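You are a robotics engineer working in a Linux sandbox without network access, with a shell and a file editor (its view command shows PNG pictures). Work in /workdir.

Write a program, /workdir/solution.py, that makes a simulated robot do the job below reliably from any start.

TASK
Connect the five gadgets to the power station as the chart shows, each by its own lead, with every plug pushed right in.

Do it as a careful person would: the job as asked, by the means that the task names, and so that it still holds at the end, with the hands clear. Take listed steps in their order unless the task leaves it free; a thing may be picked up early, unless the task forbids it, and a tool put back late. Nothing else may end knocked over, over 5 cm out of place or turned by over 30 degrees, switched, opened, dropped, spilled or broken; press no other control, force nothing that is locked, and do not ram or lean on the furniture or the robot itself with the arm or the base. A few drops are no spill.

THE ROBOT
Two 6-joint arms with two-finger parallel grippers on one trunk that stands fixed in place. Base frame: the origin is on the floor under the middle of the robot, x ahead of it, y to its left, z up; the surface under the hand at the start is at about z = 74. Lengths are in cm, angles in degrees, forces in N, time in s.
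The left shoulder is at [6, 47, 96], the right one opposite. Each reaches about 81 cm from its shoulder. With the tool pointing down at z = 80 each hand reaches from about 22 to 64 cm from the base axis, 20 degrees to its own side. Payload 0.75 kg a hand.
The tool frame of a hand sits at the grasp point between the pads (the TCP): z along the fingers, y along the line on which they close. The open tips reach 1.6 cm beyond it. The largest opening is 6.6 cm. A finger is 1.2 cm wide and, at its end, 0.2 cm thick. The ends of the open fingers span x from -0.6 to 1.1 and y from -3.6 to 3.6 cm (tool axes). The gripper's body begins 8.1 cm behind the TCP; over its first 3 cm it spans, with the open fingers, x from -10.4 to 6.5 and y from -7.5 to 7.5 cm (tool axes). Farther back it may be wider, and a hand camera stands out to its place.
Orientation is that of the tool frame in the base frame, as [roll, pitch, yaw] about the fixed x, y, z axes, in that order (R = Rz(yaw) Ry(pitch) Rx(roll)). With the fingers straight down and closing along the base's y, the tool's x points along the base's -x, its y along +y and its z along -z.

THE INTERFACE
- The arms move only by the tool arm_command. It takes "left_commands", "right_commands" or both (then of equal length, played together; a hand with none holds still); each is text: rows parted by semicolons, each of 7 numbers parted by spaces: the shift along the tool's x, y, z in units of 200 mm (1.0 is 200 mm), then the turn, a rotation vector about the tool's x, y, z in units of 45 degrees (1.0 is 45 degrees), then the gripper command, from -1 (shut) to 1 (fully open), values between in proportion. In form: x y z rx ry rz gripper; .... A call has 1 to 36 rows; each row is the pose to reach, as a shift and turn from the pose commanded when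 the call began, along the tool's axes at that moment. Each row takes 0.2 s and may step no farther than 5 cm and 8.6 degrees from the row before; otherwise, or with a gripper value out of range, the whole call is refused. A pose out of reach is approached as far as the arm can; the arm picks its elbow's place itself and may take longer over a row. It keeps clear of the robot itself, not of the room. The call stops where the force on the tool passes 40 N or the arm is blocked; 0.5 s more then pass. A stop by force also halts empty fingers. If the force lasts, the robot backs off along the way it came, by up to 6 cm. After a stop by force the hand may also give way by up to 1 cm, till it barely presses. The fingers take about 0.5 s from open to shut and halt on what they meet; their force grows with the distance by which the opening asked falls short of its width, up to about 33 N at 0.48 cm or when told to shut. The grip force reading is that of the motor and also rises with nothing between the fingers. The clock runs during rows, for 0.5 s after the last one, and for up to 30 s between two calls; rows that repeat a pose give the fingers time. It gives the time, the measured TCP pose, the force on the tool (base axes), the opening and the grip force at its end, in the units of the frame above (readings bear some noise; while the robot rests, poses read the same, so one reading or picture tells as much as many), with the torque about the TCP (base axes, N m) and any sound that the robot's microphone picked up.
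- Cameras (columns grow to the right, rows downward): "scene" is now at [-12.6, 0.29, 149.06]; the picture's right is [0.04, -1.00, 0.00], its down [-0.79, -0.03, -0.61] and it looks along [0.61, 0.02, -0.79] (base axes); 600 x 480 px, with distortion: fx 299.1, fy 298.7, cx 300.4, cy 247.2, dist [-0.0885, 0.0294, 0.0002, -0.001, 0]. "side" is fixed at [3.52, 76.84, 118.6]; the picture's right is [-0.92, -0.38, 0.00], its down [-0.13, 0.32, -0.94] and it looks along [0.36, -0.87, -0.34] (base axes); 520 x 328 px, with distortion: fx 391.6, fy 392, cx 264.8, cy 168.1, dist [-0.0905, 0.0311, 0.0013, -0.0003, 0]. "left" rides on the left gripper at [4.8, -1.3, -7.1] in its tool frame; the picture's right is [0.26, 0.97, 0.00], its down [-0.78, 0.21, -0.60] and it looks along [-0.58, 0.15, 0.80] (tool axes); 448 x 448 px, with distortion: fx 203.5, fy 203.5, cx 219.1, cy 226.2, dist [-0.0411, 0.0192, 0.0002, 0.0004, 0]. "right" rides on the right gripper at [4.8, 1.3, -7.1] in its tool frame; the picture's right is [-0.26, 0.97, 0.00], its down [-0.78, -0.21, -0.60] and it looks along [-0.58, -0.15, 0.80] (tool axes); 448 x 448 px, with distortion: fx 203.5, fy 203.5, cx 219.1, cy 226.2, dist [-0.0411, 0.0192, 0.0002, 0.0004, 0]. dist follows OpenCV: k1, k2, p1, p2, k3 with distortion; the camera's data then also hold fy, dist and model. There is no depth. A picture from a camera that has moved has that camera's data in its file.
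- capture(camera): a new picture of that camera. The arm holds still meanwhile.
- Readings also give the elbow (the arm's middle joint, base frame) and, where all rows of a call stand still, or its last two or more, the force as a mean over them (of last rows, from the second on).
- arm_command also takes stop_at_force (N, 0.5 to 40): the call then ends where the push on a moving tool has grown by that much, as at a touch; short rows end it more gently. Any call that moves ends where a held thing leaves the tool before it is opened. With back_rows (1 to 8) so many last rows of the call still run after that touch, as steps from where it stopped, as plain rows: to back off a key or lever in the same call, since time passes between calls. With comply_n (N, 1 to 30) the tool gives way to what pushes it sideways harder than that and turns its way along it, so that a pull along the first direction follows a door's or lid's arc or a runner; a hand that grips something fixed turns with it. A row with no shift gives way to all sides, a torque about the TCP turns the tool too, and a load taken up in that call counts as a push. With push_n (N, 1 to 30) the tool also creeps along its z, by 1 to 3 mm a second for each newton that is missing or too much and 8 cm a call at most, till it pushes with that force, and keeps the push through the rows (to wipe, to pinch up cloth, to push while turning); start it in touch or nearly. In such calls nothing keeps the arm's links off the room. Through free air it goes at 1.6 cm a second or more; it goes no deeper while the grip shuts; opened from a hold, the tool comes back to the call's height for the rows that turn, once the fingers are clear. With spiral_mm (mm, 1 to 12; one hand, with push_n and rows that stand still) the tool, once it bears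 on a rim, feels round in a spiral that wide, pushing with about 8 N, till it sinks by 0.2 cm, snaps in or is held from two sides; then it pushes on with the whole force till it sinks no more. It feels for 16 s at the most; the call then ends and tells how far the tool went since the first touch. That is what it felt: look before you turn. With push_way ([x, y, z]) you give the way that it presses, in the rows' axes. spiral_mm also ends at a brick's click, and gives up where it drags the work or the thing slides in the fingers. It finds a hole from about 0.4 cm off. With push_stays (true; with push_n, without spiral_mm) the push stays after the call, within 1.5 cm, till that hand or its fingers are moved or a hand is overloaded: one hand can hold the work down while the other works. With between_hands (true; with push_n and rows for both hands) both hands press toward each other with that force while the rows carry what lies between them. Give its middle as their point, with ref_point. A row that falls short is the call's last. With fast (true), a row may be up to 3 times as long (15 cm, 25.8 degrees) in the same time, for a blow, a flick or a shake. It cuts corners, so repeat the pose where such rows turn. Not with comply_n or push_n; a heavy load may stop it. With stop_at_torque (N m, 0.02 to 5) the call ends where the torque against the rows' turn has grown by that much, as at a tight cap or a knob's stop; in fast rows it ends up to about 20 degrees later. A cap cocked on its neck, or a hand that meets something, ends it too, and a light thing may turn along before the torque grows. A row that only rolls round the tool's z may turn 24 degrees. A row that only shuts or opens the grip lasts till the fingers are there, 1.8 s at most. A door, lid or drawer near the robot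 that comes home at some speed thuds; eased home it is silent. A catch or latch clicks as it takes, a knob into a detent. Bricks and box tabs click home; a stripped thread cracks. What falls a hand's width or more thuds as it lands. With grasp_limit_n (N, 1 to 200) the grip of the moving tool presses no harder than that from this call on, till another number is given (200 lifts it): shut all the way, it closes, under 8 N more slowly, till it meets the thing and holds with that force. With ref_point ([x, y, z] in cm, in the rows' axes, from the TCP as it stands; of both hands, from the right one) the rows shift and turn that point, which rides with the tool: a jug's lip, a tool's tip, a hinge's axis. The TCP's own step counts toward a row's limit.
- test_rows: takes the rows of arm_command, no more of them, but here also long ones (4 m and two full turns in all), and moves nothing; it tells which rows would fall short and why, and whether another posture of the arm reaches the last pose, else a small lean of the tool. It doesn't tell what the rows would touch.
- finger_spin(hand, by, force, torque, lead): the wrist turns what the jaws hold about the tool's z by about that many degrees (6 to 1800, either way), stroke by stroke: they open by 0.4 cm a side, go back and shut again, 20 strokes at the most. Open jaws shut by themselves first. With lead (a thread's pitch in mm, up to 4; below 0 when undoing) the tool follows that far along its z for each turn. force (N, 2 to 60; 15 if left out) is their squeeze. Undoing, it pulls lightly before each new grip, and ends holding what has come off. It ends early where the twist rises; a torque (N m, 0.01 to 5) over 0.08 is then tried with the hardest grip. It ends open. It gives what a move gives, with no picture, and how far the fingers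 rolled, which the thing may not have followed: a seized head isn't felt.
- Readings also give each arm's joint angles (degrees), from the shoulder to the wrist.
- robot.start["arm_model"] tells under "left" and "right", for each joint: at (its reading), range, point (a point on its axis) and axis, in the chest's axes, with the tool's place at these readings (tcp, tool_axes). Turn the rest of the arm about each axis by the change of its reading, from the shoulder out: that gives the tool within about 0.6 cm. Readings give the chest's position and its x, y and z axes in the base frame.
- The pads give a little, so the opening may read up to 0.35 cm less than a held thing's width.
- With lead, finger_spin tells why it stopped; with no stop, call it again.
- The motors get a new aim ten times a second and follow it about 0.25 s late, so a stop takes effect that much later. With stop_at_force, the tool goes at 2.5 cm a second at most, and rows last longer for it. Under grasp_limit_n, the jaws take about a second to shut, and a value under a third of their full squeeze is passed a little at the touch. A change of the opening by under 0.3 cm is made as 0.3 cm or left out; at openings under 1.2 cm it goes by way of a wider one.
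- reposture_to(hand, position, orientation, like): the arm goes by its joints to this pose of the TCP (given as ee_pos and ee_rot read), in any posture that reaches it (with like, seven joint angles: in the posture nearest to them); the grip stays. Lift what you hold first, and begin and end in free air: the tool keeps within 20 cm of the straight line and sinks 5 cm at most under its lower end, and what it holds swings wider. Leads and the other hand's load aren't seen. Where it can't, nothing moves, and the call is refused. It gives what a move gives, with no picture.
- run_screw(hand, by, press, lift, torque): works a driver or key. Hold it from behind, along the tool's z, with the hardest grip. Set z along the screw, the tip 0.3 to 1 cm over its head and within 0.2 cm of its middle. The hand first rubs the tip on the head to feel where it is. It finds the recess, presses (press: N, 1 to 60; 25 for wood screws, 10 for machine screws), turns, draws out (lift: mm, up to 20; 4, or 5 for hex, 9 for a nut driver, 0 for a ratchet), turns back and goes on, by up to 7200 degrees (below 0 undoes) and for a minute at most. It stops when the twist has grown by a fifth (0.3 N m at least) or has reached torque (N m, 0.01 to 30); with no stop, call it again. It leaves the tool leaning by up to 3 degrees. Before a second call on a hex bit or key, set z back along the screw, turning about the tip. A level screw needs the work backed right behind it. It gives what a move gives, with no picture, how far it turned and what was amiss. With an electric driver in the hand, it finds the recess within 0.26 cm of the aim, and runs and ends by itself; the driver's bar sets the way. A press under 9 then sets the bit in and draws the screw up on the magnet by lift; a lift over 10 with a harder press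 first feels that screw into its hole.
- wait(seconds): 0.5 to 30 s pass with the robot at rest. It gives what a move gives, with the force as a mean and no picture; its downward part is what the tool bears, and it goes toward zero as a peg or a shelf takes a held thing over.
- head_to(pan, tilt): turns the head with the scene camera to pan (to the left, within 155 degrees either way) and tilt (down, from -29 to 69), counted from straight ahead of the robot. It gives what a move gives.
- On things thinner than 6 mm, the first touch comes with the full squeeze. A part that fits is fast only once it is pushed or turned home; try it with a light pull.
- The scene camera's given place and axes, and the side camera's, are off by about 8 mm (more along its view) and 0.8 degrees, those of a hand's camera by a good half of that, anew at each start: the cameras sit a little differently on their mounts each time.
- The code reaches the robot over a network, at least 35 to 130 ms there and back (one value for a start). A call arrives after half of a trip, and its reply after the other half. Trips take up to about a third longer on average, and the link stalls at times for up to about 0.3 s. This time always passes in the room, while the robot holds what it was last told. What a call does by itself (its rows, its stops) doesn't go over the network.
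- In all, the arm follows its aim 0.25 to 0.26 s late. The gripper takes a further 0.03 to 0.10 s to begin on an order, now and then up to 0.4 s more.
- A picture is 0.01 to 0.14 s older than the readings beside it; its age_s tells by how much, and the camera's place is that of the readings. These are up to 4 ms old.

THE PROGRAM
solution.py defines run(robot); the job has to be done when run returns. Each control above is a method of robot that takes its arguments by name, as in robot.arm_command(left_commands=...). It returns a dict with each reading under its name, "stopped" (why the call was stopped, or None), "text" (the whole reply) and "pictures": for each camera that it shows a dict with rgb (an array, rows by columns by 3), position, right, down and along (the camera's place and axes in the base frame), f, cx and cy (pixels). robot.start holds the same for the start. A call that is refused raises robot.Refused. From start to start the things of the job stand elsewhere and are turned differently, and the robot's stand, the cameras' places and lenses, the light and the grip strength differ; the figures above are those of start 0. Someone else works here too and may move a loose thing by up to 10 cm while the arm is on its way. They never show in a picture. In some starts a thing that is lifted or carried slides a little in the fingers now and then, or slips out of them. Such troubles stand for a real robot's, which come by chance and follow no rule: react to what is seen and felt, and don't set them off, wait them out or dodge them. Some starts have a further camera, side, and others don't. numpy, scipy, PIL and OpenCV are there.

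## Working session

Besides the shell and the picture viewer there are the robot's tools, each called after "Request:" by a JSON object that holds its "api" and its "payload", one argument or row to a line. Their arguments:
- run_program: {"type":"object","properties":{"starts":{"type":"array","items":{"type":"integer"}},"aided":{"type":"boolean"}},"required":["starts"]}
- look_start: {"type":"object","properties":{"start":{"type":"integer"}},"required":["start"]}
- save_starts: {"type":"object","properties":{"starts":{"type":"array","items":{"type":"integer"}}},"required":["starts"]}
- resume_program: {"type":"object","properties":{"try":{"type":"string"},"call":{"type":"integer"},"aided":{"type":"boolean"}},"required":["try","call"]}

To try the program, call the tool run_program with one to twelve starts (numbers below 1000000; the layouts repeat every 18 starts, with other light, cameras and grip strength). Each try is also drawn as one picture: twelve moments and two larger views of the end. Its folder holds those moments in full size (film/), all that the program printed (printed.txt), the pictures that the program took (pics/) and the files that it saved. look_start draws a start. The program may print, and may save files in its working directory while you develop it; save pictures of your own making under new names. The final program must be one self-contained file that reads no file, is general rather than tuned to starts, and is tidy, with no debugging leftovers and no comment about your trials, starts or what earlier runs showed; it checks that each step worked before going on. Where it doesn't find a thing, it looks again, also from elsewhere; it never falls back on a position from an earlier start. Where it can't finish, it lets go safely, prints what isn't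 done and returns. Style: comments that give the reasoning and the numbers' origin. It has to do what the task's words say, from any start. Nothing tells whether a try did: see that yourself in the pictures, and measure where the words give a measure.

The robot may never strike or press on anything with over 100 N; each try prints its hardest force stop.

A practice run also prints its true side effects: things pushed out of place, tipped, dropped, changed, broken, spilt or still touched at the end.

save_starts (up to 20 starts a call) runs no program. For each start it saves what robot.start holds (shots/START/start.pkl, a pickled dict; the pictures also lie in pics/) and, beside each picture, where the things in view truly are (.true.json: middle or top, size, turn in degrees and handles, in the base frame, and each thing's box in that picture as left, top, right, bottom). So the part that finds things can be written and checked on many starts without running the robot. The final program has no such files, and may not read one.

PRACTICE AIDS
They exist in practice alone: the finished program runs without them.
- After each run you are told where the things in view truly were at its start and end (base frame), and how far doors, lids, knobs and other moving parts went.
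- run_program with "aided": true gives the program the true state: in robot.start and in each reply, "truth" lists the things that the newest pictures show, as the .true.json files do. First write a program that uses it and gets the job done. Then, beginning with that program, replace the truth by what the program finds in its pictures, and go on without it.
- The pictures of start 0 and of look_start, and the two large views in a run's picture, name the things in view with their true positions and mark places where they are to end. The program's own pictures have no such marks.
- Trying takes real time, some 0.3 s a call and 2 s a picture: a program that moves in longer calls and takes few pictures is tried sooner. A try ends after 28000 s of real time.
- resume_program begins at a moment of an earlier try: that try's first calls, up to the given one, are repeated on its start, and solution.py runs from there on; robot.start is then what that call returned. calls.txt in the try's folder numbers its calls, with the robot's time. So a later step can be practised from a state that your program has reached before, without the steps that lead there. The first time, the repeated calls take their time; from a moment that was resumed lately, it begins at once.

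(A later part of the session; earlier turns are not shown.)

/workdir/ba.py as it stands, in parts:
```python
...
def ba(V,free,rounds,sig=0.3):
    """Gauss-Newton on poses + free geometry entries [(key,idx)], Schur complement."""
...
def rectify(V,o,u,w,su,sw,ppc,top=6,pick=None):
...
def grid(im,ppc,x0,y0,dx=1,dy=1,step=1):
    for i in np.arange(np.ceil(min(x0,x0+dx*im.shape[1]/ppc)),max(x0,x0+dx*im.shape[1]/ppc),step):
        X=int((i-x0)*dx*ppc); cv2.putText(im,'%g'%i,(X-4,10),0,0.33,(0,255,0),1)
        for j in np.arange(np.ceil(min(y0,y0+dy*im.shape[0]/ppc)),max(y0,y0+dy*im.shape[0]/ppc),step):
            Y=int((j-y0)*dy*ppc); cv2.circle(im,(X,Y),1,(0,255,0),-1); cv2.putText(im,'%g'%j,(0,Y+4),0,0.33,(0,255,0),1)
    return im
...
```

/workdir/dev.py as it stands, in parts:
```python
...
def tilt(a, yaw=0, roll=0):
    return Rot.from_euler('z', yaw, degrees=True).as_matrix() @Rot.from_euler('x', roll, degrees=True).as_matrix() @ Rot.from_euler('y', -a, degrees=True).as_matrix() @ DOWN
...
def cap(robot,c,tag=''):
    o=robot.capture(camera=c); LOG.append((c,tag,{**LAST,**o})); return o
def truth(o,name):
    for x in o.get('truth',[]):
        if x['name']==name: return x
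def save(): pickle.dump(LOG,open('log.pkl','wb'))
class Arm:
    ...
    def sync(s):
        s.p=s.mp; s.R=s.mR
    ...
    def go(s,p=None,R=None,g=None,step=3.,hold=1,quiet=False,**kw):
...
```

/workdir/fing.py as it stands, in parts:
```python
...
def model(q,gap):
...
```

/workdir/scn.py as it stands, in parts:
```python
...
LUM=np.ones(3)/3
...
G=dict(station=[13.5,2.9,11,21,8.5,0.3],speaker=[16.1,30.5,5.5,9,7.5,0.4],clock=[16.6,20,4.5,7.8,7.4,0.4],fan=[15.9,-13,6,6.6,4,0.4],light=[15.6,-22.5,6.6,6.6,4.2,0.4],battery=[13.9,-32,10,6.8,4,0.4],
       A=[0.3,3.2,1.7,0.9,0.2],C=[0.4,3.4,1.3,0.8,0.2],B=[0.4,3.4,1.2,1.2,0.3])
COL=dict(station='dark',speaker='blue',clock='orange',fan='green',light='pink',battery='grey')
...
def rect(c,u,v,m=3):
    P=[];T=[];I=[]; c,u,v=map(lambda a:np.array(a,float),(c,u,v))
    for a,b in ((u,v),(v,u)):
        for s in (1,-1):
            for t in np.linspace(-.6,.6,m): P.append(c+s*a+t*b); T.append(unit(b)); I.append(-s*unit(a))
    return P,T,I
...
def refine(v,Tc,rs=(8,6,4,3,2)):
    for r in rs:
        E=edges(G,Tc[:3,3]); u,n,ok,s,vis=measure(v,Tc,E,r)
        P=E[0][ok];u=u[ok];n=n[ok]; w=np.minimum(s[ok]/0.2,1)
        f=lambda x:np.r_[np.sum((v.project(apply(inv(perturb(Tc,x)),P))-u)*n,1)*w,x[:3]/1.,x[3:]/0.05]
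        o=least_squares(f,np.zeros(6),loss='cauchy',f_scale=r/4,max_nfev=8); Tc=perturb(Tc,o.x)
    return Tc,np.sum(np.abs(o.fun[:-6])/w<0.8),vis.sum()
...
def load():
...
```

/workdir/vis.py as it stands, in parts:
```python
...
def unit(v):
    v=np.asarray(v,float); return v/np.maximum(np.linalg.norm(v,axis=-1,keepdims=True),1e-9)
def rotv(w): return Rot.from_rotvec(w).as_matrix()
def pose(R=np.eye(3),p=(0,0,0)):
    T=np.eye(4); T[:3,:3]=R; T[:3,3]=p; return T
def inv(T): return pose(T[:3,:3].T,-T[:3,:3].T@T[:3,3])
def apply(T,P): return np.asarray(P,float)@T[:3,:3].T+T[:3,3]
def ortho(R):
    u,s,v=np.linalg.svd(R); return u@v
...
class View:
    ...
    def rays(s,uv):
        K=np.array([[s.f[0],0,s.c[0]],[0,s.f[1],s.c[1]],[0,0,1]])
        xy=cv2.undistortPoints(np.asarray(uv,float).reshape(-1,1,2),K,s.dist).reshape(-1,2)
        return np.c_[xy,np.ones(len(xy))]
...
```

View /workdir/tmp/b.png

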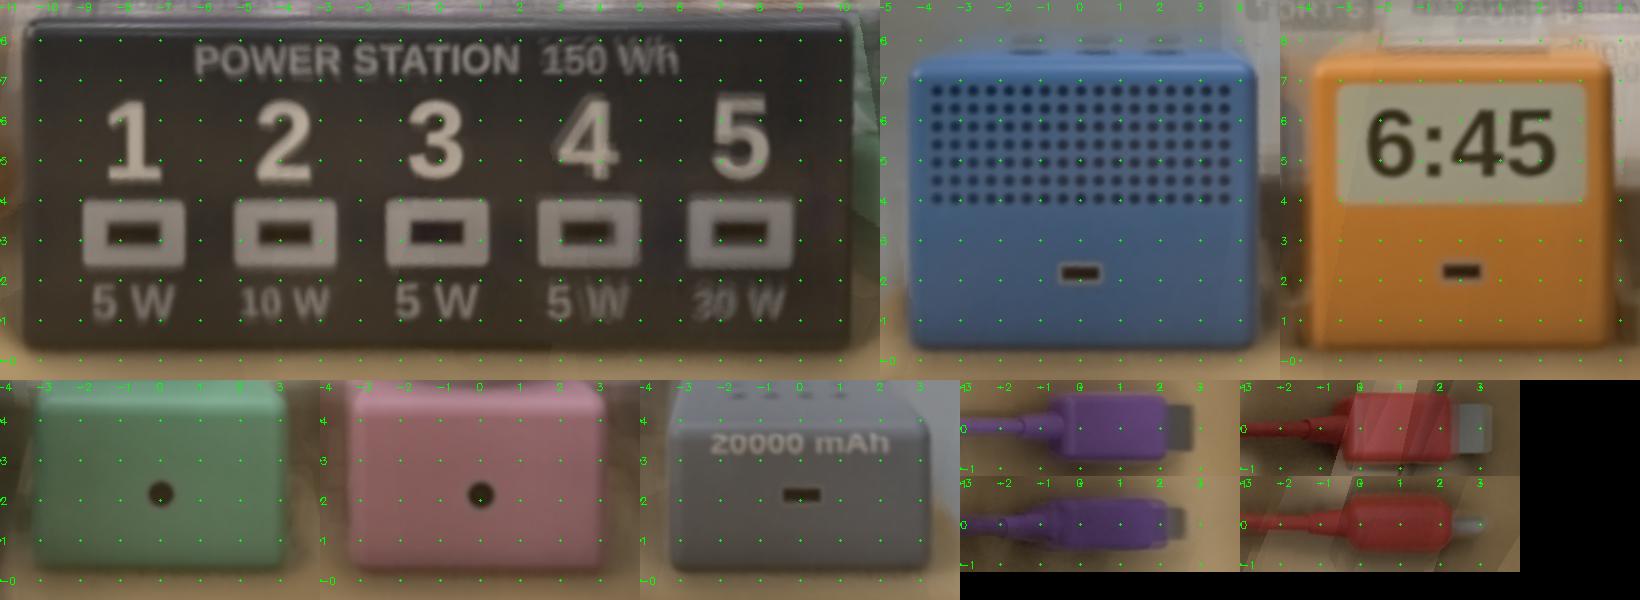

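```bash
cd /workdir; cat > chart.py <<'EOF'
from ba import *
V=load(); Ts,G2=pickle.load(open('tmp/poses2.pkl','rb')); G.update(G2)
for v,T in zip(V,Ts): v.T=T
sift=cv2.SIFT_create()
for st in (0,2,3,13):
    VV=[v for v in V if v.st==st]; F=[]
    for v in VV:
        g=cv2.resize(cv2.cvtColor(v.rgb,cv2.COLOR_RGB2GRAY),None,fx=2,fy=2); k,d=sift.detectAndCompute(g,cv2.resize(1-v.mask,None,fx=2,fy=2)); F.append(((np.array([p.pt for p in k])+.5)/2-.5,d))
    pts=[]
    for i in range(len(VV)):
        for j in range(i):
            a,b=VV[i],VV[j]
            if not 7<np.linalg.norm(a.T[:3,3]-b.T[:3,3])<25: continue
            m=[x for x,y in cv2.BFMatcher().knnMatch(F[i][1],F[j][1],k=2) if x.distance<0.6*y.distance]
            if not m: continue
            ra=unit(a.rays(F[i][0][[x.queryIdx for x in m]]))@a.T[:3,:3].T; rb=unit(b.rays(F[j][0][[x.trainIdx for x in m]]))@b.T[:3,:3].T
            for p,q in zip(ra,rb):
                s=np.linalg.lstsq(np.c_[p,-q],b.T[:3,3]-a.T[:3,3],rcond=None)[0]; X=a.T[:3,3]+s[0]*p; Y=b.T[:3,3]+s[1]*q
                if np.linalg.norm(X-Y)<0.2 and 20<X[0]<45 and X[2]>3: pts.append((X+Y)/2)
    P=np.array(pts); o=least_squares(lambda c:P[:,0]-c[0]-c[1]*P[:,2]-c[2]*P[:,1],[25,.3,0],loss='cauchy',f_scale=.3); print(st,len(P),o.x,np.degrees(np.arctan(o.x[1])),np.median(np.abs(o.fun)))
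    if st==13: c=o.x
a=np.arctan(c[1]); up=np.array([np.sin(a),0,np.cos(a)]); 
im=grid(rectify([v for v in V if v.st in (13,)],np.array([c[0],24,0])+up*34,[0,-1,0],-up,44,30,30,3),30,24,34,-1,-1,2)
cv2.imwrite('tmp/b.png',im)
EOF
python3 chart.py
```

```text
0 17321 [27.4   0.59  0.1 ] 30.422206873693305 0.3011582408697717
2 8728 [26.49  0.57  0.02] 29.89371902200847 0.343974979012881
3 7566 [23.47  0.58  0.08] 30.279626497334114 0.20729715324912532
13 16467 [25.99  0.59  0.07] 30.430079778706343 0.3200444207180119
```

View /workdir/tmp/b.png

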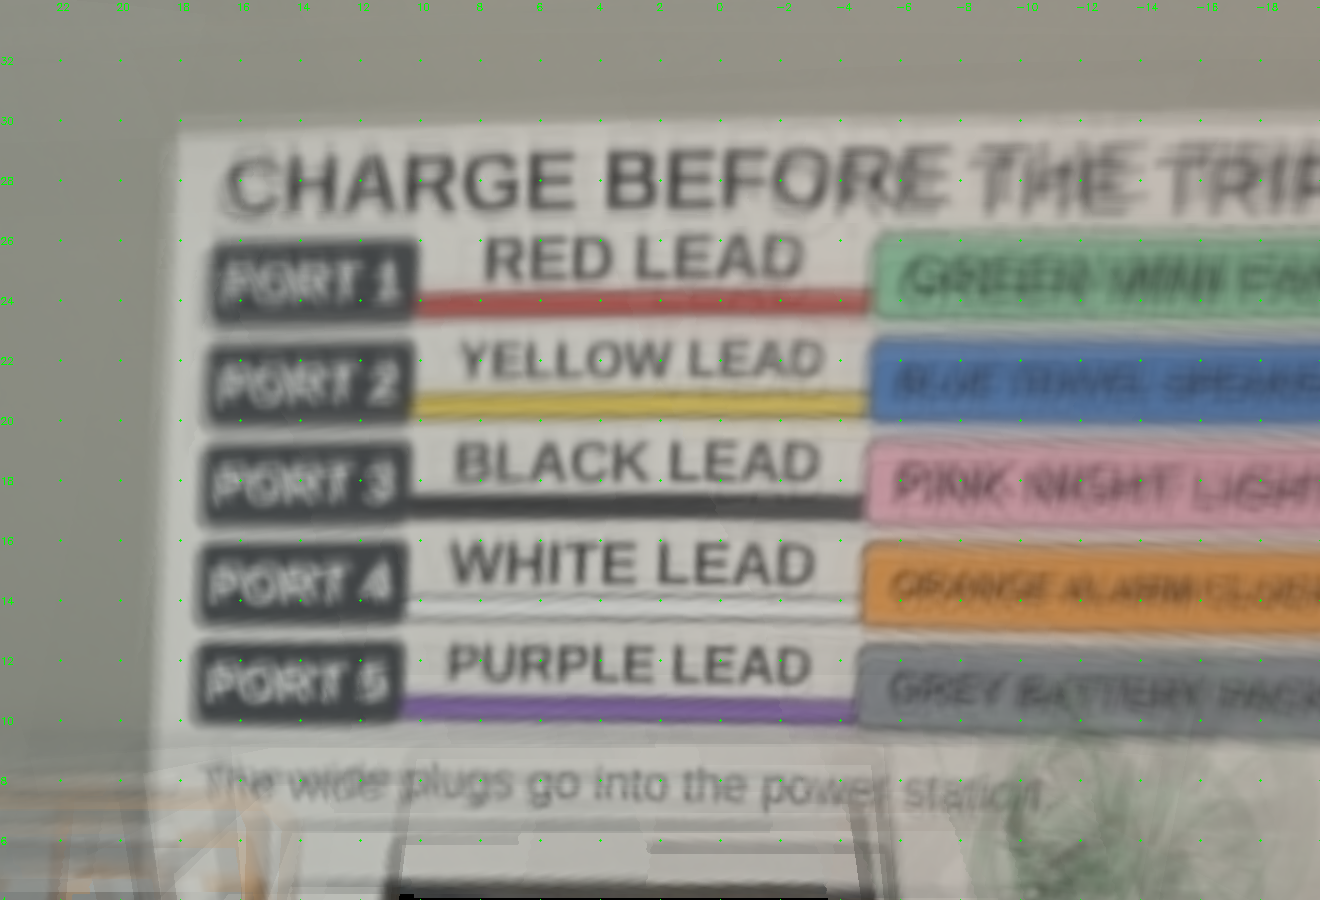

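```bash
cd /workdir; cat > kin.py <<'EOF'
from ba import *
import scn
def extra(G):
    out=[]; x=G['station'][0]-5.5; y0=G['station'][1]; pitch,z,fw,fh,hw,hh=G['port']
    for k in range(-2,3):
        out.append((*rect([x,y0+k*pitch,z],[0,fw/2,0],[0,0,fh/2],4),LUM*.7,'frame'))
        out.append((*rect([x,y0+k*pitch,z],[0,hw/2,0],[0,0,hh/2],2),-LUM*.7,'hole'))
    z,sw,sh,d=G['sock']
    for k in ('speaker','clock','battery'): out.append((*rect([G[k][0]-G[k][2]/2,G[k][1],z],[0,sw/2,0],[0,0,sh/2],2),-LUM*.7,'slot'))
    for k in ('fan','light'):
        a=np.arange(8)*np.pi/4; r=np.c_[0*a,np.cos(a),np.sin(a)]
        out.append((list([G[k][0]-G[k][2]/2,G[k][1],z]+r*d/2),list(np.cross(r,[1,0,0])),list(-r),-LUM*.7,'jack'))
    z,w,h=G['disp']; out.append((*rect([G['clock'][0]-2.25,G['clock'][1],z],[0,w/2,0],[0,0,h/2],5),[-.6,.1,.6],'disp'))
    return out
scn.EXTRA=extra
G.update(port=[3.8,3.2,2.55,1.7,1.3,.55],sock=[2.2,.95,.35,.62],disp=[5.4,6.2,3.0])
def fk(model,q):
    T=np.eye(4); S=[]
    for k in (0,1,3,4,5,6):
        a=unit(model['axis'][k]); p=np.array(model['point'][k])+[0,0,96]
        S.append((T[:3,:3]@a,apply(T,p))); R=rotv(a*np.radians(q[k]-model['at'][k])); T=T@pose(R,p-R@p)
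    return T@pose(ortho(np.array(model['tool_axes']).T),np.array(model['tcp'])+[0,0,96]),S
def err(A,B): return np.r_[A[:3,3]-B[:3,3],np.degrees(Rot.from_matrix(A[:3,:3]@B[:3,:3].T).as_rotvec())]
def ik(model,T,q0=None):
    q0=np.array(model['at']) if q0 is None else q0
    return least_squares(lambda q:np.r_[err(fk(model,q)[0],T),(q-q0)*1e-4],q0).x
if __name__=='__main__':
    V=load(); Ts,G2=pickle.load(open('tmp/poses2.pkl','rb')); G.update(G2)
    for v,T in zip(V,Ts): v.T=refine(v,T,(4,3))[0]
    free=[(k,i) for k in 'ACB' for i in (0,1,2,3)]+[(k,i) for k in COL for i in (3,4,5) if (k,i)!=('station',3)]+[(k,i) for k in ('port','sock','disp') for i in range(len(G[k]))]
    ba(V[::2],free,(3,2,2))
    for v in V: v.T=refine(v,v.T,(3,2))[0]
    pickle.dump(([v.T for v in V],G),open('tmp/poses3.pkl','wb'))
EOF
time python3 kin.py
cat > kin2.py <<'EOF'
from kin import *
V=load(); Ts,G2=pickle.load(open('tmp/poses3.pkl','rb')); G.update(G2)
for v,T in zip(V,Ts): v.T=T
for g in range(8):
    VV=V[g*20:g*20+20]; m=pickle.load(open(f'shots/{VV[0].st}/start.pkl','rb'))['arm_model'][VV[0].hand]
    Q=[ik(m,v.tool) for v in VV]; TT=[v.B@v.T@inv(v.M) for v in VV]
    E=np.array([err(t,v.tool) for t,v in zip(TT,VV)])
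    def res(x,ex=False):
        d=np.insert(x[:6],2,0); return np.array([err(t,pose(p=x[6:9])@fk(m,q+d)[0]) for t,q in zip(TT,Q)])
    o=least_squares(lambda x:np.r_[(res(x)*[5,5,5,1,1,1]).ravel(),x[:6]/3,x[6:]/.5],np.zeros(9),loss='soft_l1')
    print(VV[0].st,VV[0].hand,'mean',E.mean(0),'sd',E.std(0),'\n     offs',o.x,'res sd',res(o.x).std(0))
    if g in (0,7):
        for v,q,t,e in zip(VV,Q,TT,E): print('       ',v.tool[:3,3],np.delete(q,2).round(0),e,np.delete(ik(m,t,q)-q,2))
EOF
python3 kin2.py
```

```text
3 0.5659519168291098
2 0.6197377001666546
2 0.6306332415591943
station [13.5, 2.9, 11.0, 21.0, 8.42, 0.49]
speaker [16.1, 30.5, 5.5, 9.01, 7.53, 0.76]
clock [16.6, 20.0, 4.5, 7.76, 7.52, 0.63]
fan [15.9, -13.0, 6.0, 6.65, 4.58, 0.69]
light [15.6, -22.5, 6.6, 6.68, 4.69, 0.61]
battery [13.9, -32.0, 10.0, 6.88, 4.11, 0.73]
A [0.95, 2.61, 1.69, 0.91, 0.3]
C [0.94, 2.59, 1.28, 0.85, 0.25]
B [0.83, 2.87, 1.17, 1.22, 0.45]
port [3.82, 3.15, 2.61, 1.71, 1.31, 0.52]
sock [2.17, 0.87, 0.31, 0.56]
disp [5.38, 6.31, 3.06]
0 left mean [-0.15 -1.11 -0.26  1.37 -2.56 -4.52] sd [0.12 0.27 0.08 0.39 0.61 0.43] 
     offs [ 1.13  0.2  -0.23 -3.53 -0.82 -1.13 -0.36 -0.42 -0.5 ] res sd [0.06 0.07 0.04 0.25 0.25 0.24]
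        [34.48 28.16 89.28] [ 36.   1. 123.  -6.  49.  32.] [ 0.15 -0.34 -0.38  1.65 -2.82 -4.64] [ 1.79  0.18  1.04 -3.83 -2.55 -0.39]
        [39.34 27.74 85.59] [ 34.   8. 125. -17.  29.  40.] [-0.09 -1.03 -0.35  1.91 -2.79 -4.49] [ 2.52  0.79  0.6  -6.71 -2.1   3.46]
        [41.72 28.53 81.04] [ 33.  18. 121. -26.  27.  60.] [-0.07 -1.21 -0.25  2.62 -1.38 -4.56] [ 2.59  1.17 -0.78 -5.06  0.43  1.86]
        [43.48 27.72 80.07] [ 36.  22. 123. -61.  23.  98.] [-0.26 -1.53 -0.32  1.55 -1.26 -5.04] [ 2.16  1.06 -0.21 -5.45 -0.42  2.1 ]
        [38.1  27.6  79.44] [ 36.  18. 124. -20.  27.  55.] [-0.12 -1.1  -0.35  1.41 -1.95 -4.79] [ 2.35  0.94 -0.03 -5.3  -1.34  2.19]
        [34.79 18.24 89.05] [ 49.  14. 106. -10.  56.  61.] [ 0.09 -0.67 -0.26  1.35 -2.66 -4.28] [ 1.81  0.57  0.13 -3.49 -1.49 -0.47]
        [39.2  17.54 85.67] [ 49.  20. 107. -23.  43.  69.] [-0.04 -1.05 -0.15  1.44 -2.33 -4.62] [ 1.77  0.78 -0.21 -3.67 -1.18 -0.27]
        [42.55 18.42 81.53] [ 43.  25. 107. -21.  32.  51.] [-0.2  -1.13 -0.32  1.5  -2.8  -4.71] [ 2.02  0.81  0.2  -5.58 -1.78  1.78]
        [43.15 18.05 79.68] [ 48.  30. 108. -47.  32.  92.] [-0.23 -1.45 -0.23  1.65 -1.68 -5.05] [ 1.82  1.1  -0.64 -3.92 -0.55 -0.06]
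        [38.12 18.1  79.18] [ 48.  25. 114. -29.  29.  65.] [-0.27 -1.19 -0.28  1.09 -2.18 -5.18] [ 1.92  0.89 -0.15 -4.77 -1.31  0.86]
        [35.18  9.09 90.03] [ 56.  25.  87. -10.  64.  66.] [-0.06 -0.78 -0.29  1.08 -3.32 -3.86] [ 1.86  0.52  0.25 -3.74 -1.75 -0.29]
        [35.27  8.8  85.65] [ 60.  26.  96. -23.  49.  74.] [-0.18 -1.15 -0.18  1.16 -3.   -4.43] [ 1.88  1.   -0.47 -4.06 -1.11 -0.  ]
        [38.15  9.51 82.01] [ 56.  31.  95. -24.  43.  69.] [-0.19 -1.21 -0.23  1.37 -2.67 -4.48] [ 1.84  1.15 -0.83 -3.95 -0.73 -0.03]
        [39.51  8.74 80.39] [ 58.  35.  96. -42.  39.  88.] [-0.36 -1.49 -0.15  1.25 -2.2  -4.73] [ 1.73  1.19 -1.   -3.54 -0.6  -0.44]
        [34.02  9.06 79.16] [ 58.  33.  97. -15.  43.  61.] [-0.26 -1.03 -0.37  0.8  -3.   -4.83] [ 1.96  0.92 -0.22 -4.36 -1.57  0.31]
        [35.32  3.08 90.27] [60. 35. 70. -9. 71. 65.] [-0.13 -0.9  -0.33  1.32 -3.67 -3.32] [ 1.96  0.93 -0.47 -4.01 -1.17 -0.14]
        [35.27  2.73 85.68] [ 63.  36.  79. -21.  58.  75.] [-0.16 -1.14 -0.17  1.16 -3.15 -3.83] [ 1.73  1.24 -1.06 -3.73 -0.68 -0.33]
        [38.    1.69 81.26] [ 61.  43.  74. -21.  54.  70.] [-0.21 -1.1  -0.21  1.13 -3.02 -4.29] [ 1.63  1.06 -0.78 -3.65 -1.02 -0.69]
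        [39.42  2.64 80.39] [ 63.  45.  76. -36.  53.  91.] [-0.21 -1.36 -0.1   1.15 -2.57 -4.64] [ 1.47  1.16 -1.01 -3.39 -0.99 -1.07]
        [34.18  3.08 78.8 ] [ 66.  43.  81. -28.  54.  90.] [-0.29 -1.25 -0.24  0.87 -2.72 -4.7 ] [ 1.71  1.2  -0.92 -3.67 -0.93 -0.6 ]
0 right mean [ 0.33  0.22 -0.42 -4.23 -1.24  4.39] sd [0.12 0.25 0.11 0.4  0.67 0.56] 
     offs [ 0.99  0.43 -0.36 -3.71  1.93 -1.82  0.26  0.45 -0.47] res sd [0.07 0.08 0.06 0.35 0.36 0.22]
2 left mean [ 0.17  0.74 -0.57  1.36  1.04 -1.34] sd [0.16 0.16 0.09 0.6  0.47 0.82] 
     offs [-0.77  0.53 -0.71  1.45  1.16 -3.54 -0.06  0.3  -0.31] res sd [0.1  0.05 0.03 0.18 0.41 0.52]
2 right mean [ 0.4  -0.55 -0.7  -0.86  0.98 -1.68] sd [0.29 0.2  0.08 0.39 1.1  0.48] 
     offs [-0.36  0.34 -0.32  0.88  1.86  0.21  0.53  0.03 -0.5 ] res sd [0.09 0.1  0.04 0.36 0.76 0.36]
3 left mean [ 0.2   0.52 -0.62  0.58  2.15 -0.35] sd [0.14 0.18 0.1  0.64 0.57 0.63] 
     offs [-0.62  0.31 -0.13  2.48  1.17 -3.02  0.49  0.05 -0.23] res sd [0.05 0.07 0.08 0.19 0.47 0.14]
3 right mean [ 0.42 -1.05 -0.7   1.11  3.78 -8.05] sd [0.28 0.27 0.12 0.56 0.78 0.66] 
     offs [-0.5  -0.31  0.36  3.5   3.1   5.12  1.4  -0.12 -0.42] res sd [0.06 0.12 0.07 0.45 0.26 0.24]
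13 left mean [ 0.06 -0.05 -0.45 -0.11  0.24  1.13] sd [0.05 0.05 0.04 0.26 0.18 0.23] 
     offs [ 0.06  0.32 -0.29  0.03  0.34  1.11  0.06 -0.04 -0.31] res sd [0.04 0.06 0.03 0.27 0.22 0.23]
13 right mean [ 0.14  0.49 -0.37 -1.79 -1.64  1.27] sd [0.09 0.24 0.08 0.5  0.68 0.71] 
     offs [ 0.9   0.3   0.03 -3.38  0.25  1.45  0.1   0.4  -0.34] res sd [0.06 0.06 0.05 0.29 0.22 0.21]
        [ 39.58 -27.9   90.2 ] [ 32.   7. 113.  -7.  52.  39.] [ 0.14 -0.01 -0.49 -2.55 -1.52  1.19] [ 1.4   0.77  0.29 -3.89 -0.67  2.32]
        [ 40.16 -27.77  85.7 ] [ 34.   9. 123. -19.  31.  46.] [ 0.15  0.38 -0.42 -1.92 -1.09  1.95] [ 1.27  1.16 -0.32 -4.03 -0.22  2.27]
        [ 42.53 -27.41  81.21] [ 32.  19. 120. -19.  24.  41.] [ 0.03  0.51 -0.43 -1.88 -0.69  2.18] [ 1.33  1.14 -0.64 -3.89  0.26  2.14]
        [ 44.27 -27.63  80.11] [ 34.  21. 123. -61.  17.  88.] [-0.01  0.98 -0.44 -1.88 -0.23  2.12] [ 1.68  1.47 -1.36 -0.86  1.34 -0.49]
        [ 38.35 -28.21  79.14] [ 35.  19. 123. -18.  29.  55.] [ 0.09  0.45 -0.46 -2.58 -0.78  2.  ] [ 1.79  1.52 -1.08 -4.56  1.05  3.27]
        [ 39.7  -19.25  89.49] [ 42.  17. 100.  -8.  57.  47.] [ 0.25  0.18 -0.44 -2.61 -1.75  1.05] [ 1.36  1.21 -0.66 -3.71  0.24  2.01]
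        [ 43.91 -18.61  85.76] [ 42.  23. 101. -19.  42.  57.] [ 0.28  0.51 -0.36 -2.25 -1.24  1.12] [ 1.22  1.57 -1.47 -3.3   1.02  1.76]
        [ 46.52 -17.89  81.31] [ 41.  32.  96. -20.  39.  54.] [ 0.1   0.51 -0.41 -1.95 -1.48  1.59] [ 1.24  1.19 -0.81 -3.65  0.25  1.93]
        [ 48.19 -18.65  80.21] [ 42.  33. 100. -43.  33.  83.] [ 0.13  0.83 -0.33 -1.69 -1.22  2.  ] [ 1.18  1.38 -1.23 -2.85  0.63  0.93]
        [ 42.96 -19.08  79.16] [ 45.  28. 112. -46.  25.  79.] [-0.05  0.81 -0.42 -1.14 -1.03  2.22] [ 1.17  1.24 -0.79 -3.06  0.12  1.41]
        [ 39.81 -10.11  90.33] [51. 29. 80. -9. 66. 60.] [ 0.31  0.27 -0.44 -2.26 -1.98  0.45] [ 1.11  1.45 -1.27 -3.25  0.62  1.62]
        [43.94 -9.6  85.85] [ 50.  33.  84. -18.  50.  55.] [ 0.17  0.46 -0.36 -1.89 -1.92  0.97] [ 1.13  1.29 -1.09 -3.4   0.46  1.66]
        [ 46.59 -11.84  81.29] [ 46.  39.  83. -20.  47.  60.] [ 0.15  0.49 -0.39 -1.99 -1.73  1.27] [ 1.14  1.35 -1.22 -3.36  0.58  1.55]
        [48.18 -9.66 80.29] [ 49.  41.  84. -35.  39.  72.] [ 0.12  0.72 -0.32 -1.43 -1.78  1.43] [ 1.04  1.38 -1.29 -3.2   0.46  1.41]
        [ 42.83 -10.07  78.83] [ 53.  39.  91. -33.  40.  76.] [ 0.06  0.68 -0.28 -1.21 -1.65  1.79] [ 1.03  1.17 -1.02 -2.86  0.26  1.04]
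        [39.93 -0.06 90.31] [57. 47. 47. -8. 80. 57.] [ 0.14  0.13 -0.42 -1.75 -2.76 -0.24] [ 1.1   0.78 -0.29 -3.45 -0.22  1.68]
        [39.95 -0.23 83.38] [ 60.  47.  62. -19.  63.  64.] [ 0.13  0.32 -0.29 -1.29 -2.52  0.67] [ 0.99  1.   -0.71 -3.25  0.02  1.47]
        [42.71  1.34 81.32] [ 58.  56.  48. -19.  67.  70.] [ 0.2   0.39 -0.24 -1.42 -2.37  0.17] [ 0.92  1.74 -2.36 -2.93  1.06  1.18]
        [43.82 -0.35 77.67] [ 59.  54.  63. -32.  51.  73.] [ 0.16  0.68 -0.19 -1.31 -2.01  0.33] [ 0.96  1.99 -2.91 -2.51  1.74  1.05]
        [38.93 -0.21 78.37] [ 64.  52.  65. -31.  59.  87.] [ 0.29  0.55 -0.3  -0.79 -2.95  1.16] [ 0.89  1.42 -1.13 -3.65 -0.09  1.67]
real	1m24.982s
user	1m24.798s
sys	0m0.344s
```

```bash
cd /workdir; cat > dev2.py <<'EOF'
from dev import *
from vis import pose,inv,apply,rotv,unit,ortho
from kin import fk,ik,err
OFFS={'left':[1.13,0.2,-0.23,-3.53,-0.82,-1.13,-0.36,-0.42,-0.5],'right':[0.99,0.43,-0.36,-3.71,1.93,-1.82,0.26,0.45,-0.47]}
class TA(Arm):
    def corr(s,T):
        m=s.r.start['arm_model'][s.h]; x=np.array(OFFS[s.h]); q=ik(m,T,np.array(s.o[s.h+'_joint angles']))
        return pose(p=x[6:])@fk(m,q+np.insert(x[:6],2,0))[0]@inv(fk(m,q)[0])
    def true(s):
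        T=pose(s.mR,s.mp); return s.corr(T)@T
    def toread(s,T):
        X=T
        for i in range(2): X=inv(s.corr(X))@T
        return X
    def tgo(s,p,R,n=0,**kw):
        X=s.toread(pose(R,p)); s.go(X[:3,3],X[:3,:3],quiet=True,**kw)
        for i in range(n): s.nudge(p,R)
    def nudge(s,p,R,gain=1,**kw):
        T=s.true(); w=Rot.from_matrix(R@T[:3,:3].T).as_rotvec()
        s.go(s.p+gain*(np.array(p)-T[:3,3]),rotv(w*gain)@s.R,quiet=True,**kw)
    def grab(s,c,yaw=0,t=20,gap=3.2):
        R=tilt(t,yaw); c=np.array([c[0],c[1],74.9])
        tip=lambda h:c+[0,0,h]-R@[0,0,1.6]
        s.tgo(tip(5),R,g=gap/3.3-1); s.tgo(tip(1.6),R,1); s.nudge(tip(0.8),R); s.nudge(tip(0.15),R); s.nudge(tip(0.15),R)
        print('grab err',err(s.true(),pose(R,tip(0.15))))
        s.go(g=-1,hold=2); s.go(s.p+[0,0,4],quiet=True)
def pl(robot,name,c='scene',say=''):
    x=truth(cap(robot,c),name)
    if say is not None and x: print(say,name,x['centre'],x['yaw'],x['tilt'],x['foot_top_z'])
    return x
EOF
cat > solution.py <<'EOF'
import sys; sys.path.insert(0,'/workdir')
from dev2 import *
def run(robot):
    L=TA(robot,'left'); R=TA(robot,'right')
    R.go([28,-40,98],tilt(0),quiet=True)
    name='yellow wide plug'
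    L.grab([38.2,27.9]); x=pl(robot,name,'left')
    Rt=tilt(20)
    L.tgo([39,4.7,81],Rt); L.tgo([39,4.7,79.4],Rt,1); x=pl(robot,name,'left')
    for dy,dz,mode in ((0,0,'p'),(0.15,0,'p'),(0,0.15,'p'),(0,-0.15,'p'),(0.3,0,'p'),(0.3,0,'s'),(0,0.3,'s'),(-0.25,-0.25,'s')):
        x=pl(robot,name,'left',None)
        off=np.array(x['centre'])-L.true()[:3,3]
        tgt=np.array([45.7-2.2,4.72+dy,78.07+dz])-off
        print('---',dy,dz,mode,off)
        for d in (1.6,1.2,0.8,0.5,0.3):
            L.nudge(tgt-[d,0,0],Rt); print('    ',err(L.true(),pose(Rt,tgt-[d,0,0])))
        pl(robot,name,'left','before')
        way=(L.true()[:3,:3].T@[1,0,0]).tolist(); t0=L.o['time']
        if mode=='p': L.go(hold=12,push_n=18,push_way=way)
        else: L.go(hold=12,push_n=18,push_way=way,spiral_mm=5)
        print('took',L.o['time']-t0,L.true()[:3,3]-tgt); pl(robot,name,'left','after')
        L.go(hold=1); pl(robot,name,'left','rest')
        L.sync(); L.go(L.p+[-2.5,0,0],step=0.4); pl(robot,name,'left','out')
        L.go(L.p+[-1,0,0],quiet=True)
    save()
EOF
```

```text
(no output)
```

Request:
{"api": "run_program", "payload": {
  "starts": [0],
  "aided": true
}}

```text
start 0: the program ran to its end; ended at 117 s after 126 calls; force stops 8, the hardest at 40 N; side effects: ch yellow a is still touched; picture: runs/007_start0/film.png
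truly, at the start (base frame, cm): red charging lead middle [27.2, -15.5, 75.1]; red wide plug middle [38.6, -12.6, 75.3], turned -90.0 degrees; red small plug middle [38.6, -18.4, 75.5], turned -90.0 degrees; yellow charging lead middle [27.2, 25.0, 75.1]; yellow wide plug middle [38.6, 27.9, 75.3], turned -90.0 degrees; yellow small plug middle [38.5, 22.1, 75.3], turned -90.0 degrees; black charging lead middle [27.2, 11.5, 75.1]; black wide plug middle [38.6, 14.4, 75.3], turned -90.0 degrees; black small plug middle [38.6, 8.6, 75.5], turned -90.0 degrees; white charging lead middle [27.2, -29.0, 75.1]; white wide plug middle [38.6, -26.1, 75.3], turned -90.0 degrees; white small plug middle [38.5, -31.9, 75.3], turned -90.0 degrees; purple charging lead middle [27.2, -2.0, 75.1]; purple wide plug middle [38.6, 0.9, 75.3], turned -90.0 degrees; purple small plug middle [38.5, -4.9, 75.3], turned -90.0 degrees; charging board middle [37.7, -2.0, 76.0], turned -90.0 degrees
truly, at the end (base frame, cm): red charging lead middle [27.2, -15.5, 75.1]; red wide plug middle [38.6, -12.6, 75.3], turned -90.0 degrees; red small plug middle [38.6, -18.4, 75.5], turned -90.0 degrees; yellow charging lead middle [33.2, 10.2, 75.5]; yellow wide plug middle [42.0, 4.4, 77.3], turned -90.0 degrees; yellow small plug middle [39.1, 20.7, 75.4], turned -28.0 degrees; black charging lead middle [27.4, 10.1, 75.1]; black wide plug middle [38.6, 14.3, 75.3], turned -82.0 degrees; black small plug middle [38.7, 8.6, 75.5], turned -81.0 degrees; white charging lead middle [27.2, -29.0, 75.1]; white wide plug middle [38.6, -26.1, 75.3], turned -90.0 degrees; white small plug middle [38.5, -31.9, 75.3], turned -90.0 degrees; purple charging lead middle [27.2, -2.0, 75.1]; purple wide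 plug middle [38.6, 0.9, 75.3], turned -90.0 degrees; purple small plug middle [38.5, -4.9, 75.3], turned -90.0 degrees; charging board middle [37.7, -2.0, 76.0], turned -90.0 degrees
eft go [43.34  5.84 78.39] -> [44.9, 5.33, 78.48] [-178.7, 15.4, -175.7] F [-11.5, 15.6, 0.1] 1.57 33.1 stopped in row 13 (left hand): the force on the tool passed its limit at 40 N (the readings are from after the stop); the commanded pose is now the measured one
     TXT the left tool went since the first touch: [-0.03, -0.11, -0.12]
     TXT stops so far: 7, the hardest at 40 N
     TXT stopped in row 13 (left hand): the force on the tool passed its limit at 40 N (the readings are from after the stop); the commanded pose is now the measured one
took 3.9000000000000057 [ 1.3  -0.38 -0.41]
after yellow wide plug [44.9, 4.4, 77.9] -90.0 163 [75.7, 80.2]
left go [44.9   5.33 78.48] -> [44.91, 5.31, 78.5] [-178.7, 15.4, -175.7] F [-6.0, 7.8, 0.7] 1.57 33.0 
     TXT stops so far: 7, the hardest at 40 N
rest yellow wide plug [44.9, 4.4, 78.0] -90.0 163 [75.7, 80.2]
left go [42.41  5.31 78.5 ] -> [42.89, 5.49, 77.94] [-179.3, 15.4, -175.7] F [16.3, -18.3, -2.4] 1.57 32.8 
     TXT stops so far: 7, the hardest at 40 N
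out yellow wide plug [42.8, 4.5, 77.4] -90.0 163 [75.1, 79.6]
--- -0.25 -0.25 s [ 0.11 -0.02 -0.23]
     [-0.37 -0.04 -0.28 -0.18  0.54 -0.25]
     [-0.63 -0.   -0.2   0.02  0.15 -0.29]
     [-0.04 -0.15  0.75 -0.49 -0.52  0.29]
     [ 0.22 -0.24  0.92 -0.71 -0.73 -0.08]
     [ 0.08 -0.01 -0.04  0.12  0.01  0.01]
before yellow wide plug [43.4, 4.5, 77.7] -90.0 164 [75.5, 80.0]
left go [43.43  5.61 77.73] -> [44.94, 5.25, 77.94] [-179.3, 15.8, -176.0] F [-6.5, 8.1, 1.7] 1.57 33.1 stopped in row 13 (left hand): the force on the tool passed its limit at 40 N (the readings are from after the stop); the commanded pose is now the measured one
     TXT the left tool went since the first touch: [0.01, -0.16, -0.12]
     TXT stops so far: 8, the hardest at 40 N
     TXT stopped in row 13 (left hand): the force on the tool passed its limit at 40 N (the readings are from after the stop); the commanded pose is now the measured one
took 3.5999999999999943 [ 1.37 -0.25 -0.39]
after yellow wide plug [44.9, 4.3, 77.4] -90.0 164 [75.2, 79.6]
left go [44.94  5.25 77.94] -> [44.94, 5.24, 77.95] [-179.3, 15.8, -176.0] F [-5.3, 7.8, 2.4] 1.57 32.7 
     TXT stops so far: 8, the hardest at 40 N
rest yellow wide plug [44.9, 4.3, 77.4] -90.0 164 [75.2, 79.6]
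left go [42.44  5.24 77.95] -> [43.03, 5.35, 77.81] [-179.5, 16.2, -175.8] F [16.2, -18.1, -0.8] 1.57 32.8 
     TXT stops so far: 8, the hardest at 40 N
out yellow wide plug [43.0, 4.4, 77.2] -90.0 164 [75.0, 79.5]
```

```bash
cd /workdir; cut -c1-260 $(ls -d runs/*/ | tail -1)printed.txt | sed 's/yellow wide plug//' | head -120
```

```text
grab err [ 0.   -0.03 -0.11 -0.08 -0.23  0.3 ]
left go [37.43 29.76 76.28] -> [37.84, 29.2, 76.81] [-179.0, 18.8, -173.8] F [3.9, -3.8, 4.3] 1.57 32.7 
  [38.1, 28.5, 78.3] -89.0 89 [77.8, 78.8]
  [40.1, 4.4, 78.4] -90.0 90 [77.9, 78.9]
--- 0 0 p [ 0.98 -0.05 -1.1 ]
     [-0.11  0.31 -0.29  0.37  0.15  0.03]
     [ 0.09  0.02 -0.01  0.41  0.12  0.11]
     [-0.02  0.01  0.01 -0.15  0.    0.2 ]
     [ 0.02  0.19 -0.01 -0.03 -0.09  0.24]
     [ 0.   -0.02 -0.04 -0.19  0.1  -0.3 ]
before  [43.2, 4.8, 78.0] -90.0 90 [77.6, 78.5]
left go [42.44  5.91 79.23] -> [42.82, 5.56, 78.88] [-179.3, 15.6, -175.5] F [0.9, -2.3, 0.5] 1.57 33.2 stopped in row 6 (left hand): the force on the tool passed its limit at 40 N (the readings are from after the stop); the commanded pose is now the measured 
     TXT stops so far: 1, the hardest at 40 N
     TXT stopped in row 6 (left hand): the force on the tool passed its limit at 40 N (the readings are from after the stop); the commanded pose is now the measured one
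took 1.6999999999999993 [ 0.12 -0.23 -0.57]
after  [43.5, 4.6, 77.7] -89.0 100 [76.8, 78.6]
left go [42.82  5.56 78.88] -> [42.81, 5.56, 78.89] [-179.3, 15.6, -175.6] F [1.4, -2.4, 0.5] 1.57 33.1 
     TXT stops so far: 1, the hardest at 40 N
rest  [43.5, 4.6, 77.7] -89.0 100 [76.8, 78.6]
left go [40.31  5.56 78.89] -> [40.3, 5.81, 77.76] [179.6, 15.1, -176.0] F [13.2, -18.2, -6.4] 1.57 32.6 
     TXT stops so far: 1, the hardest at 40 N
out  [41.0, 4.8, 76.5] -89.0 100 [75.7, 77.4]
--- 0.15 0 p [ 0.9   0.07 -0.94]
     [-0.6   0.15 -0.51  0.43  0.66 -0.04]
     [ 0.21 -0.2   0.54 -0.43 -0.32  0.11]
     [ 0.1  -0.17  0.63 -0.57 -0.51 -0.46]
     [ 0.16 -0.27  0.96 -1.03 -0.75 -0.  ]
     [-0.03 -0.02 -0.07 -0.02  0.01  0.06]
before  [43.2, 4.8, 78.1] -90.0 102 [77.1, 79.0]
left go [42.64  6.01 78.64] -> [43.09, 5.63, 78.57] [-179.4, 15.6, -175.2] F [-1.2, 2.4, -0.6] 1.57 32.7 stopped in row 6 (left hand): the force on the tool passed its limit at 40 N (the readings are from after the stop); the commanded pose is now the measured
     TXT stops so far: 2, the hardest at 40 N
     TXT stopped in row 6 (left hand): the force on the tool passed its limit at 40 N (the readings are from after the stop); the commanded pose is now the measured one
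took 1.8000000000000043 [ 0.31 -0.19 -0.72]
after  [43.8, 4.7, 77.5] -89.0 106 [76.4, 78.6]
left go [43.09  5.63 78.57] -> [43.08, 5.63, 78.56] [-179.4, 15.6, -175.2] F [1.2, 1.6, 0.1] 1.57 33.4 
     TXT stops so far: 2, the hardest at 40 N
rest  [43.8, 4.7, 77.5] -89.0 106 [76.4, 78.6]
left go [40.58  5.63 78.56] -> [40.52, 5.89, 77.61] [179.4, 15.1, -175.5] F [13.1, -18.7, -6.2] 1.57 33.0 
     TXT stops so far: 2, the hardest at 40 N
out  [41.2, 4.9, 76.5] -89.0 106 [75.5, 77.5]
--- 0 0.15 p [ 0.79  0.05 -0.76]
     [-0.54  0.22 -0.55  0.54  0.66 -0.1 ]
     [-0.   -0.02  0.18 -0.34 -0.09 -0.08]
     [ 0.19 -0.18  0.63 -0.86 -0.53 -0.05]
     [ 0.2  -0.19  1.03 -0.84 -0.65 -0.01]
     [ 0.11 -0.16  0.28 -0.09 -0.32  0.06]
before  [43.4, 4.5, 78.5] -89.0 108 [77.3, 79.6]
left go [42.74  5.62 78.99] -> [43.24, 4.88, 78.75] [-179.2, 15.5, -176.1] F [-6.6, 11.1, -0.5] 1.57 32.4 stopped in row 8 (left hand): the force on the tool passed its limit at 40 N (the readings are from after the stop); the commanded pose is now the measure
     TXT stops so far: 3, the hardest at 40 N
     TXT stopped in row 8 (left hand): the force on the tool passed its limit at 40 N (the readings are from after the stop); the commanded pose is now the measured one
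took 2.299999999999997 [ 0.35 -0.8  -0.51]
after  [43.8, 3.9, 77.9] -90.0 121 [76.4, 79.4]
left go [43.24  4.88 78.75] -> [43.25, 4.85, 78.75] [-179.1, 15.5, -176.1] F [1.6, -3.6, 0.1] 1.57 33.4 
     TXT stops so far: 3, the hardest at 40 N
rest  [43.8, 3.9, 77.9] -90.0 121 [76.4, 79.4]
left go [40.75  4.85 78.75] -> [40.76, 5.12, 77.59] [179.9, 15.0, -176.2] F [14.4, -19.8, -6.3] 1.57 32.9 
     TXT stops so far: 3, the hardest at 40 N
out  [41.2, 4.1, 76.7] -90.0 121 [75.2, 78.2]
--- 0 -0.15 p [ 0.64  0.01 -0.56]
     [-0.41 -0.19 -0.2  -0.02  0.25 -0.2 ]
     [-0.1   0.3  -0.1   0.22  0.16 -0.12]
     [ 0.13 -0.23  0.79 -0.48 -0.51 -0.12]
     [ 0.06 -0.15  0.89 -0.57 -0.62  0.16]
     [ 0.08 -0.17  0.34 -0.29 -0.02  0.18]
before  [43.4, 4.6, 78.3] -90.0 123 [76.7, 79.8]
left go [42.97  5.64 78.5 ] -> [43.76, 5.0, 78.15] [-179.1, 15.1, -175.9] F [-3.8, 6.3, -0.1] 1.57 32.6 stopped in row 10 (left hand): the force on the tool passed its limit at 40 N (the readings are from after the stop); the commanded pose is now the measured
     TXT stops so far: 4, the hardest at 40 N
     TXT stopped in row 10 (left hand): the force on the tool passed its limit at 40 N (the readings are from after the stop); the commanded pose is now the measured one
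took 2.5 [ 0.71 -0.72 -0.61]
after  [44.1, 4.0, 77.4] -90.0 136 [75.5, 79.3]
left go [43.76  5.   78.15] -> [43.76, 4.99, 78.16] [-179.1, 15.1, -175.9] F [0.1, 0.2, -0.6] 1.57 33.4 
     TXT stops so far: 4, the hardest at 40 N
rest  [44.1, 4.0, 77.4] -90.0 136 [75.5, 79.4]
left go [41.26  4.99 78.16] -> [41.59, 5.23, 77.59] [-179.5, 15.0, -175.8] F [14.5, -18.1, -3.5] 1.57 33.3 
     TXT stops so far: 4, the hardest at 40 N
out  [41.9, 4.2, 76.8] -90.0 136 [74.9, 78.7]
--- 0.3 0 p [ 0.48  0.   -0.46]
     [-0.66 -0.1  -0.39  0.36  0.77 -0.28]
     [-0.09  0.27 -0.09  0.33  0.17 -0.19]
     [ 0.03 -0.16  0.52 -0.58 -0.59  0.  ]
     [ 0.26 -0.27  0.96 -1.01 -0.82 -0.02]
     [ 0.09 -0.14  0.16 -0.08 -0.19  0.02]
before  [43.4, 4.9, 78.3] -90.0 138 [76.3, 80.2]
left go [43.03  6.17 78.44] -> [44.52, 5.29, 77.93] [-179.3, 15.3, -176.3] F [-8.6, 9.4, 1.8] 1.57 33.4 stopped in row 11 (left hand): the force on the tool passed its limit at 40 N (the readings are from after the stop); the commanded pose is now the measured
     TXT stops so far: 5, the hardest at 40 N
     TXT stopped in row 11 (left hand): the force on the tool passed its limit at 40 N (the readings are from after the stop); the commanded pose is now the measured one
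took 2.799999999999997 [ 1.32 -0.73 -0.88]
after  [44.6, 4.3, 77.3] -91.0 154 [75.2, 79.5]
left go [44.52  5.29 77.93] -> [44.53, 5.27, 77.96] [-179.2, 15.3, -176.3] F [-7.1, 8.6, 0.1] 1.57 33.5 
     TXT stops so far: 5, the hardest at 40 N
rest  [44.6, 4.3, 77.4] -91.0 154 [75.2, 79.5]
left go [42.03  5.27 77.96] -> [42.59, 5.59, 77.71] [-179.7, 15.6, -176.2] F [16.1, -17.6, -1.3] 1.57 32.8 
     TXT stops so far: 5, the hardest at 40 N
out  [42.7, 4.6, 77.1] -91.0 154 [74.9, 79.3]
--- 0.3 0 s [ 0.24 -0.01 -0.33]
     [-0.64 -0.23 -0.74  0.27  0.77 -0.32]
     [-0.56  0.08 -0.58  0.12  0.48 -0.39]
     [-0.05 -0.    0.22 -0.11 -0.27  0.17]
     [ 0.09 -0.12  0.73 -0.36 -0.5   0.22]
     [ 0.16  0.07  0.7  -0.42  0.   -0.19]
before  [43.4, 5.1, 78.8] -90.0 156 [76.6, 81.0]
left go [43.59  6.07 79.3 ] -> [44.95, 5.23, 79.04] [-176.2, 15.7, -175.1] F [-6.2, 7.5, 0.2] 1.57 33.3 stopped in row 13 (left hand): the force on the tool passed its limit at 40 N (the readings are from after the stop); the commanded pose is now the measured
     TXT the left tool went since the first touch: [0.36, -0.51, -0.45]
     TXT stops so far: 6, the hardest at 40 N
     TXT stopped in row 13 (left hand): the force on the tool passed its limit at 40 N (the readings are from after the stop); the commanded pose is now the measured one
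took 4.700000000000003 [ 1.48 -0.8   0.35]
after  [44.9, 4.3, 78.5] -91.0 163 [76.2, 80.8]
left go [44.95  5.23 79.04] -> [44.95, 5.23, 79.06] [-176.3, 15.7, -175.1] F [-8.5, 10.3, 0.1] 1.57 32.2 
     TXT stops so far: 6, the hardest at 40 N
rest  [44.9, 4.3, 78.5] -91.0 163 [76.2, 80.8]
left go [42.45  5.23 79.06] -> [42.52, 5.48, 78.14] [-177.3, 15.3, -175.3] F [14.3, -17.9, -5.7] 1.57 33.0 
     TXT stops so far: 6, the hardest at 40 N
out  [42.5, 4.5, 77.6] -91.0 163 [75.3, 79.8]
--- 0 0.3 s [ 0.08  0.   -0.23]
     [-0.22  0.04 -0.41 -0.06  0.15 -0.32]
     [-0.32  0.15 -0.1   0.15  0.04 -0.13]
     [ 0.27 -0.37  1.09 -0.63 -0.75  0.18]
     [ 0.09 -0.21  0.86 -0.73 -0.55  0.34]
     [-0.05 -0.01  0.05 -0.15  0.3  -0.16]
before  [43.2, 4.7, 78.4] -90.0 164 [76.1, 80.6]
```

```bash
cd /workdir; cat > solution.py <<'EOF'
import sys; sys.path.insert(0,'/workdir')
from dev2 import *
def run(robot):
    L=TA(robot,'left'); R=TA(robot,'right')
    R.go([28,-40,98],tilt(0),quiet=True)
    rec=[]
    def go(T,tag,hold=0):
        o=L.go(T[:3,3],T[:3,:3],quiet=True,hold=hold); rec.append((tag,T.copy(),{k:v for k,v in o.items() if k.startswith(('left','time'))}))
    m=robot.start['arm_model']['left']
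    T0=pose(tilt(20),[40,8,84]); go(T0,'start',2)
    for i in range(3): go(T0,'hold',10)
    q0=ik(m,T0)
    for j in (0,1,3,4,5,6):
        q=q0.copy(); st=0.15 if j<4 else 0.3
        for d in [1]*7+[-1]*12+[1]*5:
            q[j]+=d*st; go(fk(m,q)[0],f'j{j}')
    for d in [0.1]*12+[-0.1]*15:
        T0[0,3]+=d; go(T0,'x')
    pickle.dump((m,rec),open('rec.pkl','wb'))
EOF
```

```text
(no output)
```

Request:
{"api": "run_program", "payload": {
  "starts": [0]
}}

```text
start 0: the program ran to its end; ended at 149 s after 176 calls; force stops 0; side effects: none; picture: runs/008_start0/film.png
truly, at the start (base frame, cm): red charging lead middle [27.2, -15.5, 75.1]; red wide plug middle [38.6, -12.6, 75.3], turned -90.0 degrees; red small plug middle [38.6, -18.4, 75.5], turned -90.0 degrees; yellow charging lead middle [27.2, 25.0, 75.1]; yellow wide plug middle [38.6, 27.9, 75.3], turned -90.0 degrees; yellow small plug middle [38.5, 22.1, 75.3], turned -90.0 degrees; black charging lead middle [27.2, 11.5, 75.1]; black wide plug middle [38.6, 14.4, 75.3], turned -90.0 degrees; black small plug middle [38.6, 8.6, 75.5], turned -90.0 degrees; white charging lead middle [27.2, -29.0, 75.1]; white wide plug middle [38.6, -26.1, 75.3], turned -90.0 degrees; white small plug middle [38.5, -31.9, 75.3], turned -90.0 degrees; purple charging lead middle [27.2, -2.0, 75.1]; purple wide plug middle [38.6, 0.9, 75.3], turned -90.0 degrees; purple small plug middle [38.5, -4.9, 75.3], turned -90.0 degrees; charging board middle [37.7, -2.0, 76.0], turned -90.0 degrees
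truly, at the end (base frame, cm): red charging lead middle [27.2, -15.5, 75.1]; red wide plug middle [38.6, -12.6, 75.3], turned -90.0 degrees; red small plug middle [38.6, -18.4, 75.5], turned -90.0 degrees; yellow charging lead middle [27.2, 25.0, 75.1]; yellow wide plug middle [38.6, 27.9, 75.3], turned -90.0 degrees; yellow small plug middle [38.5, 22.1, 75.3], turned -90.0 degrees; black charging lead middle [27.2, 11.5, 75.1]; black wide plug middle [38.6, 14.4, 75.3], turned -90.0 degrees; black small plug middle [38.6, 8.6, 75.5], turned -90.0 degrees; white charging lead middle [27.2, -29.0, 75.1]; white wide plug middle [38.6, -26.1, 75.3], turned -90.0 degrees; white small plug middle [38.5, -31.9, 75.3], turned -90.0 degrees; purple charging lead middle [27.2, -2.0, 75.1]; purple wide plug middle [38.6, 0.9, 75.3], turned -90.0 degrees; purple small plug middle [38.5, -4.9, 75.3], turned -90.0 degrees; charging board middle [37.7, -2.0, 76.0], turned -90.0 degrees
```

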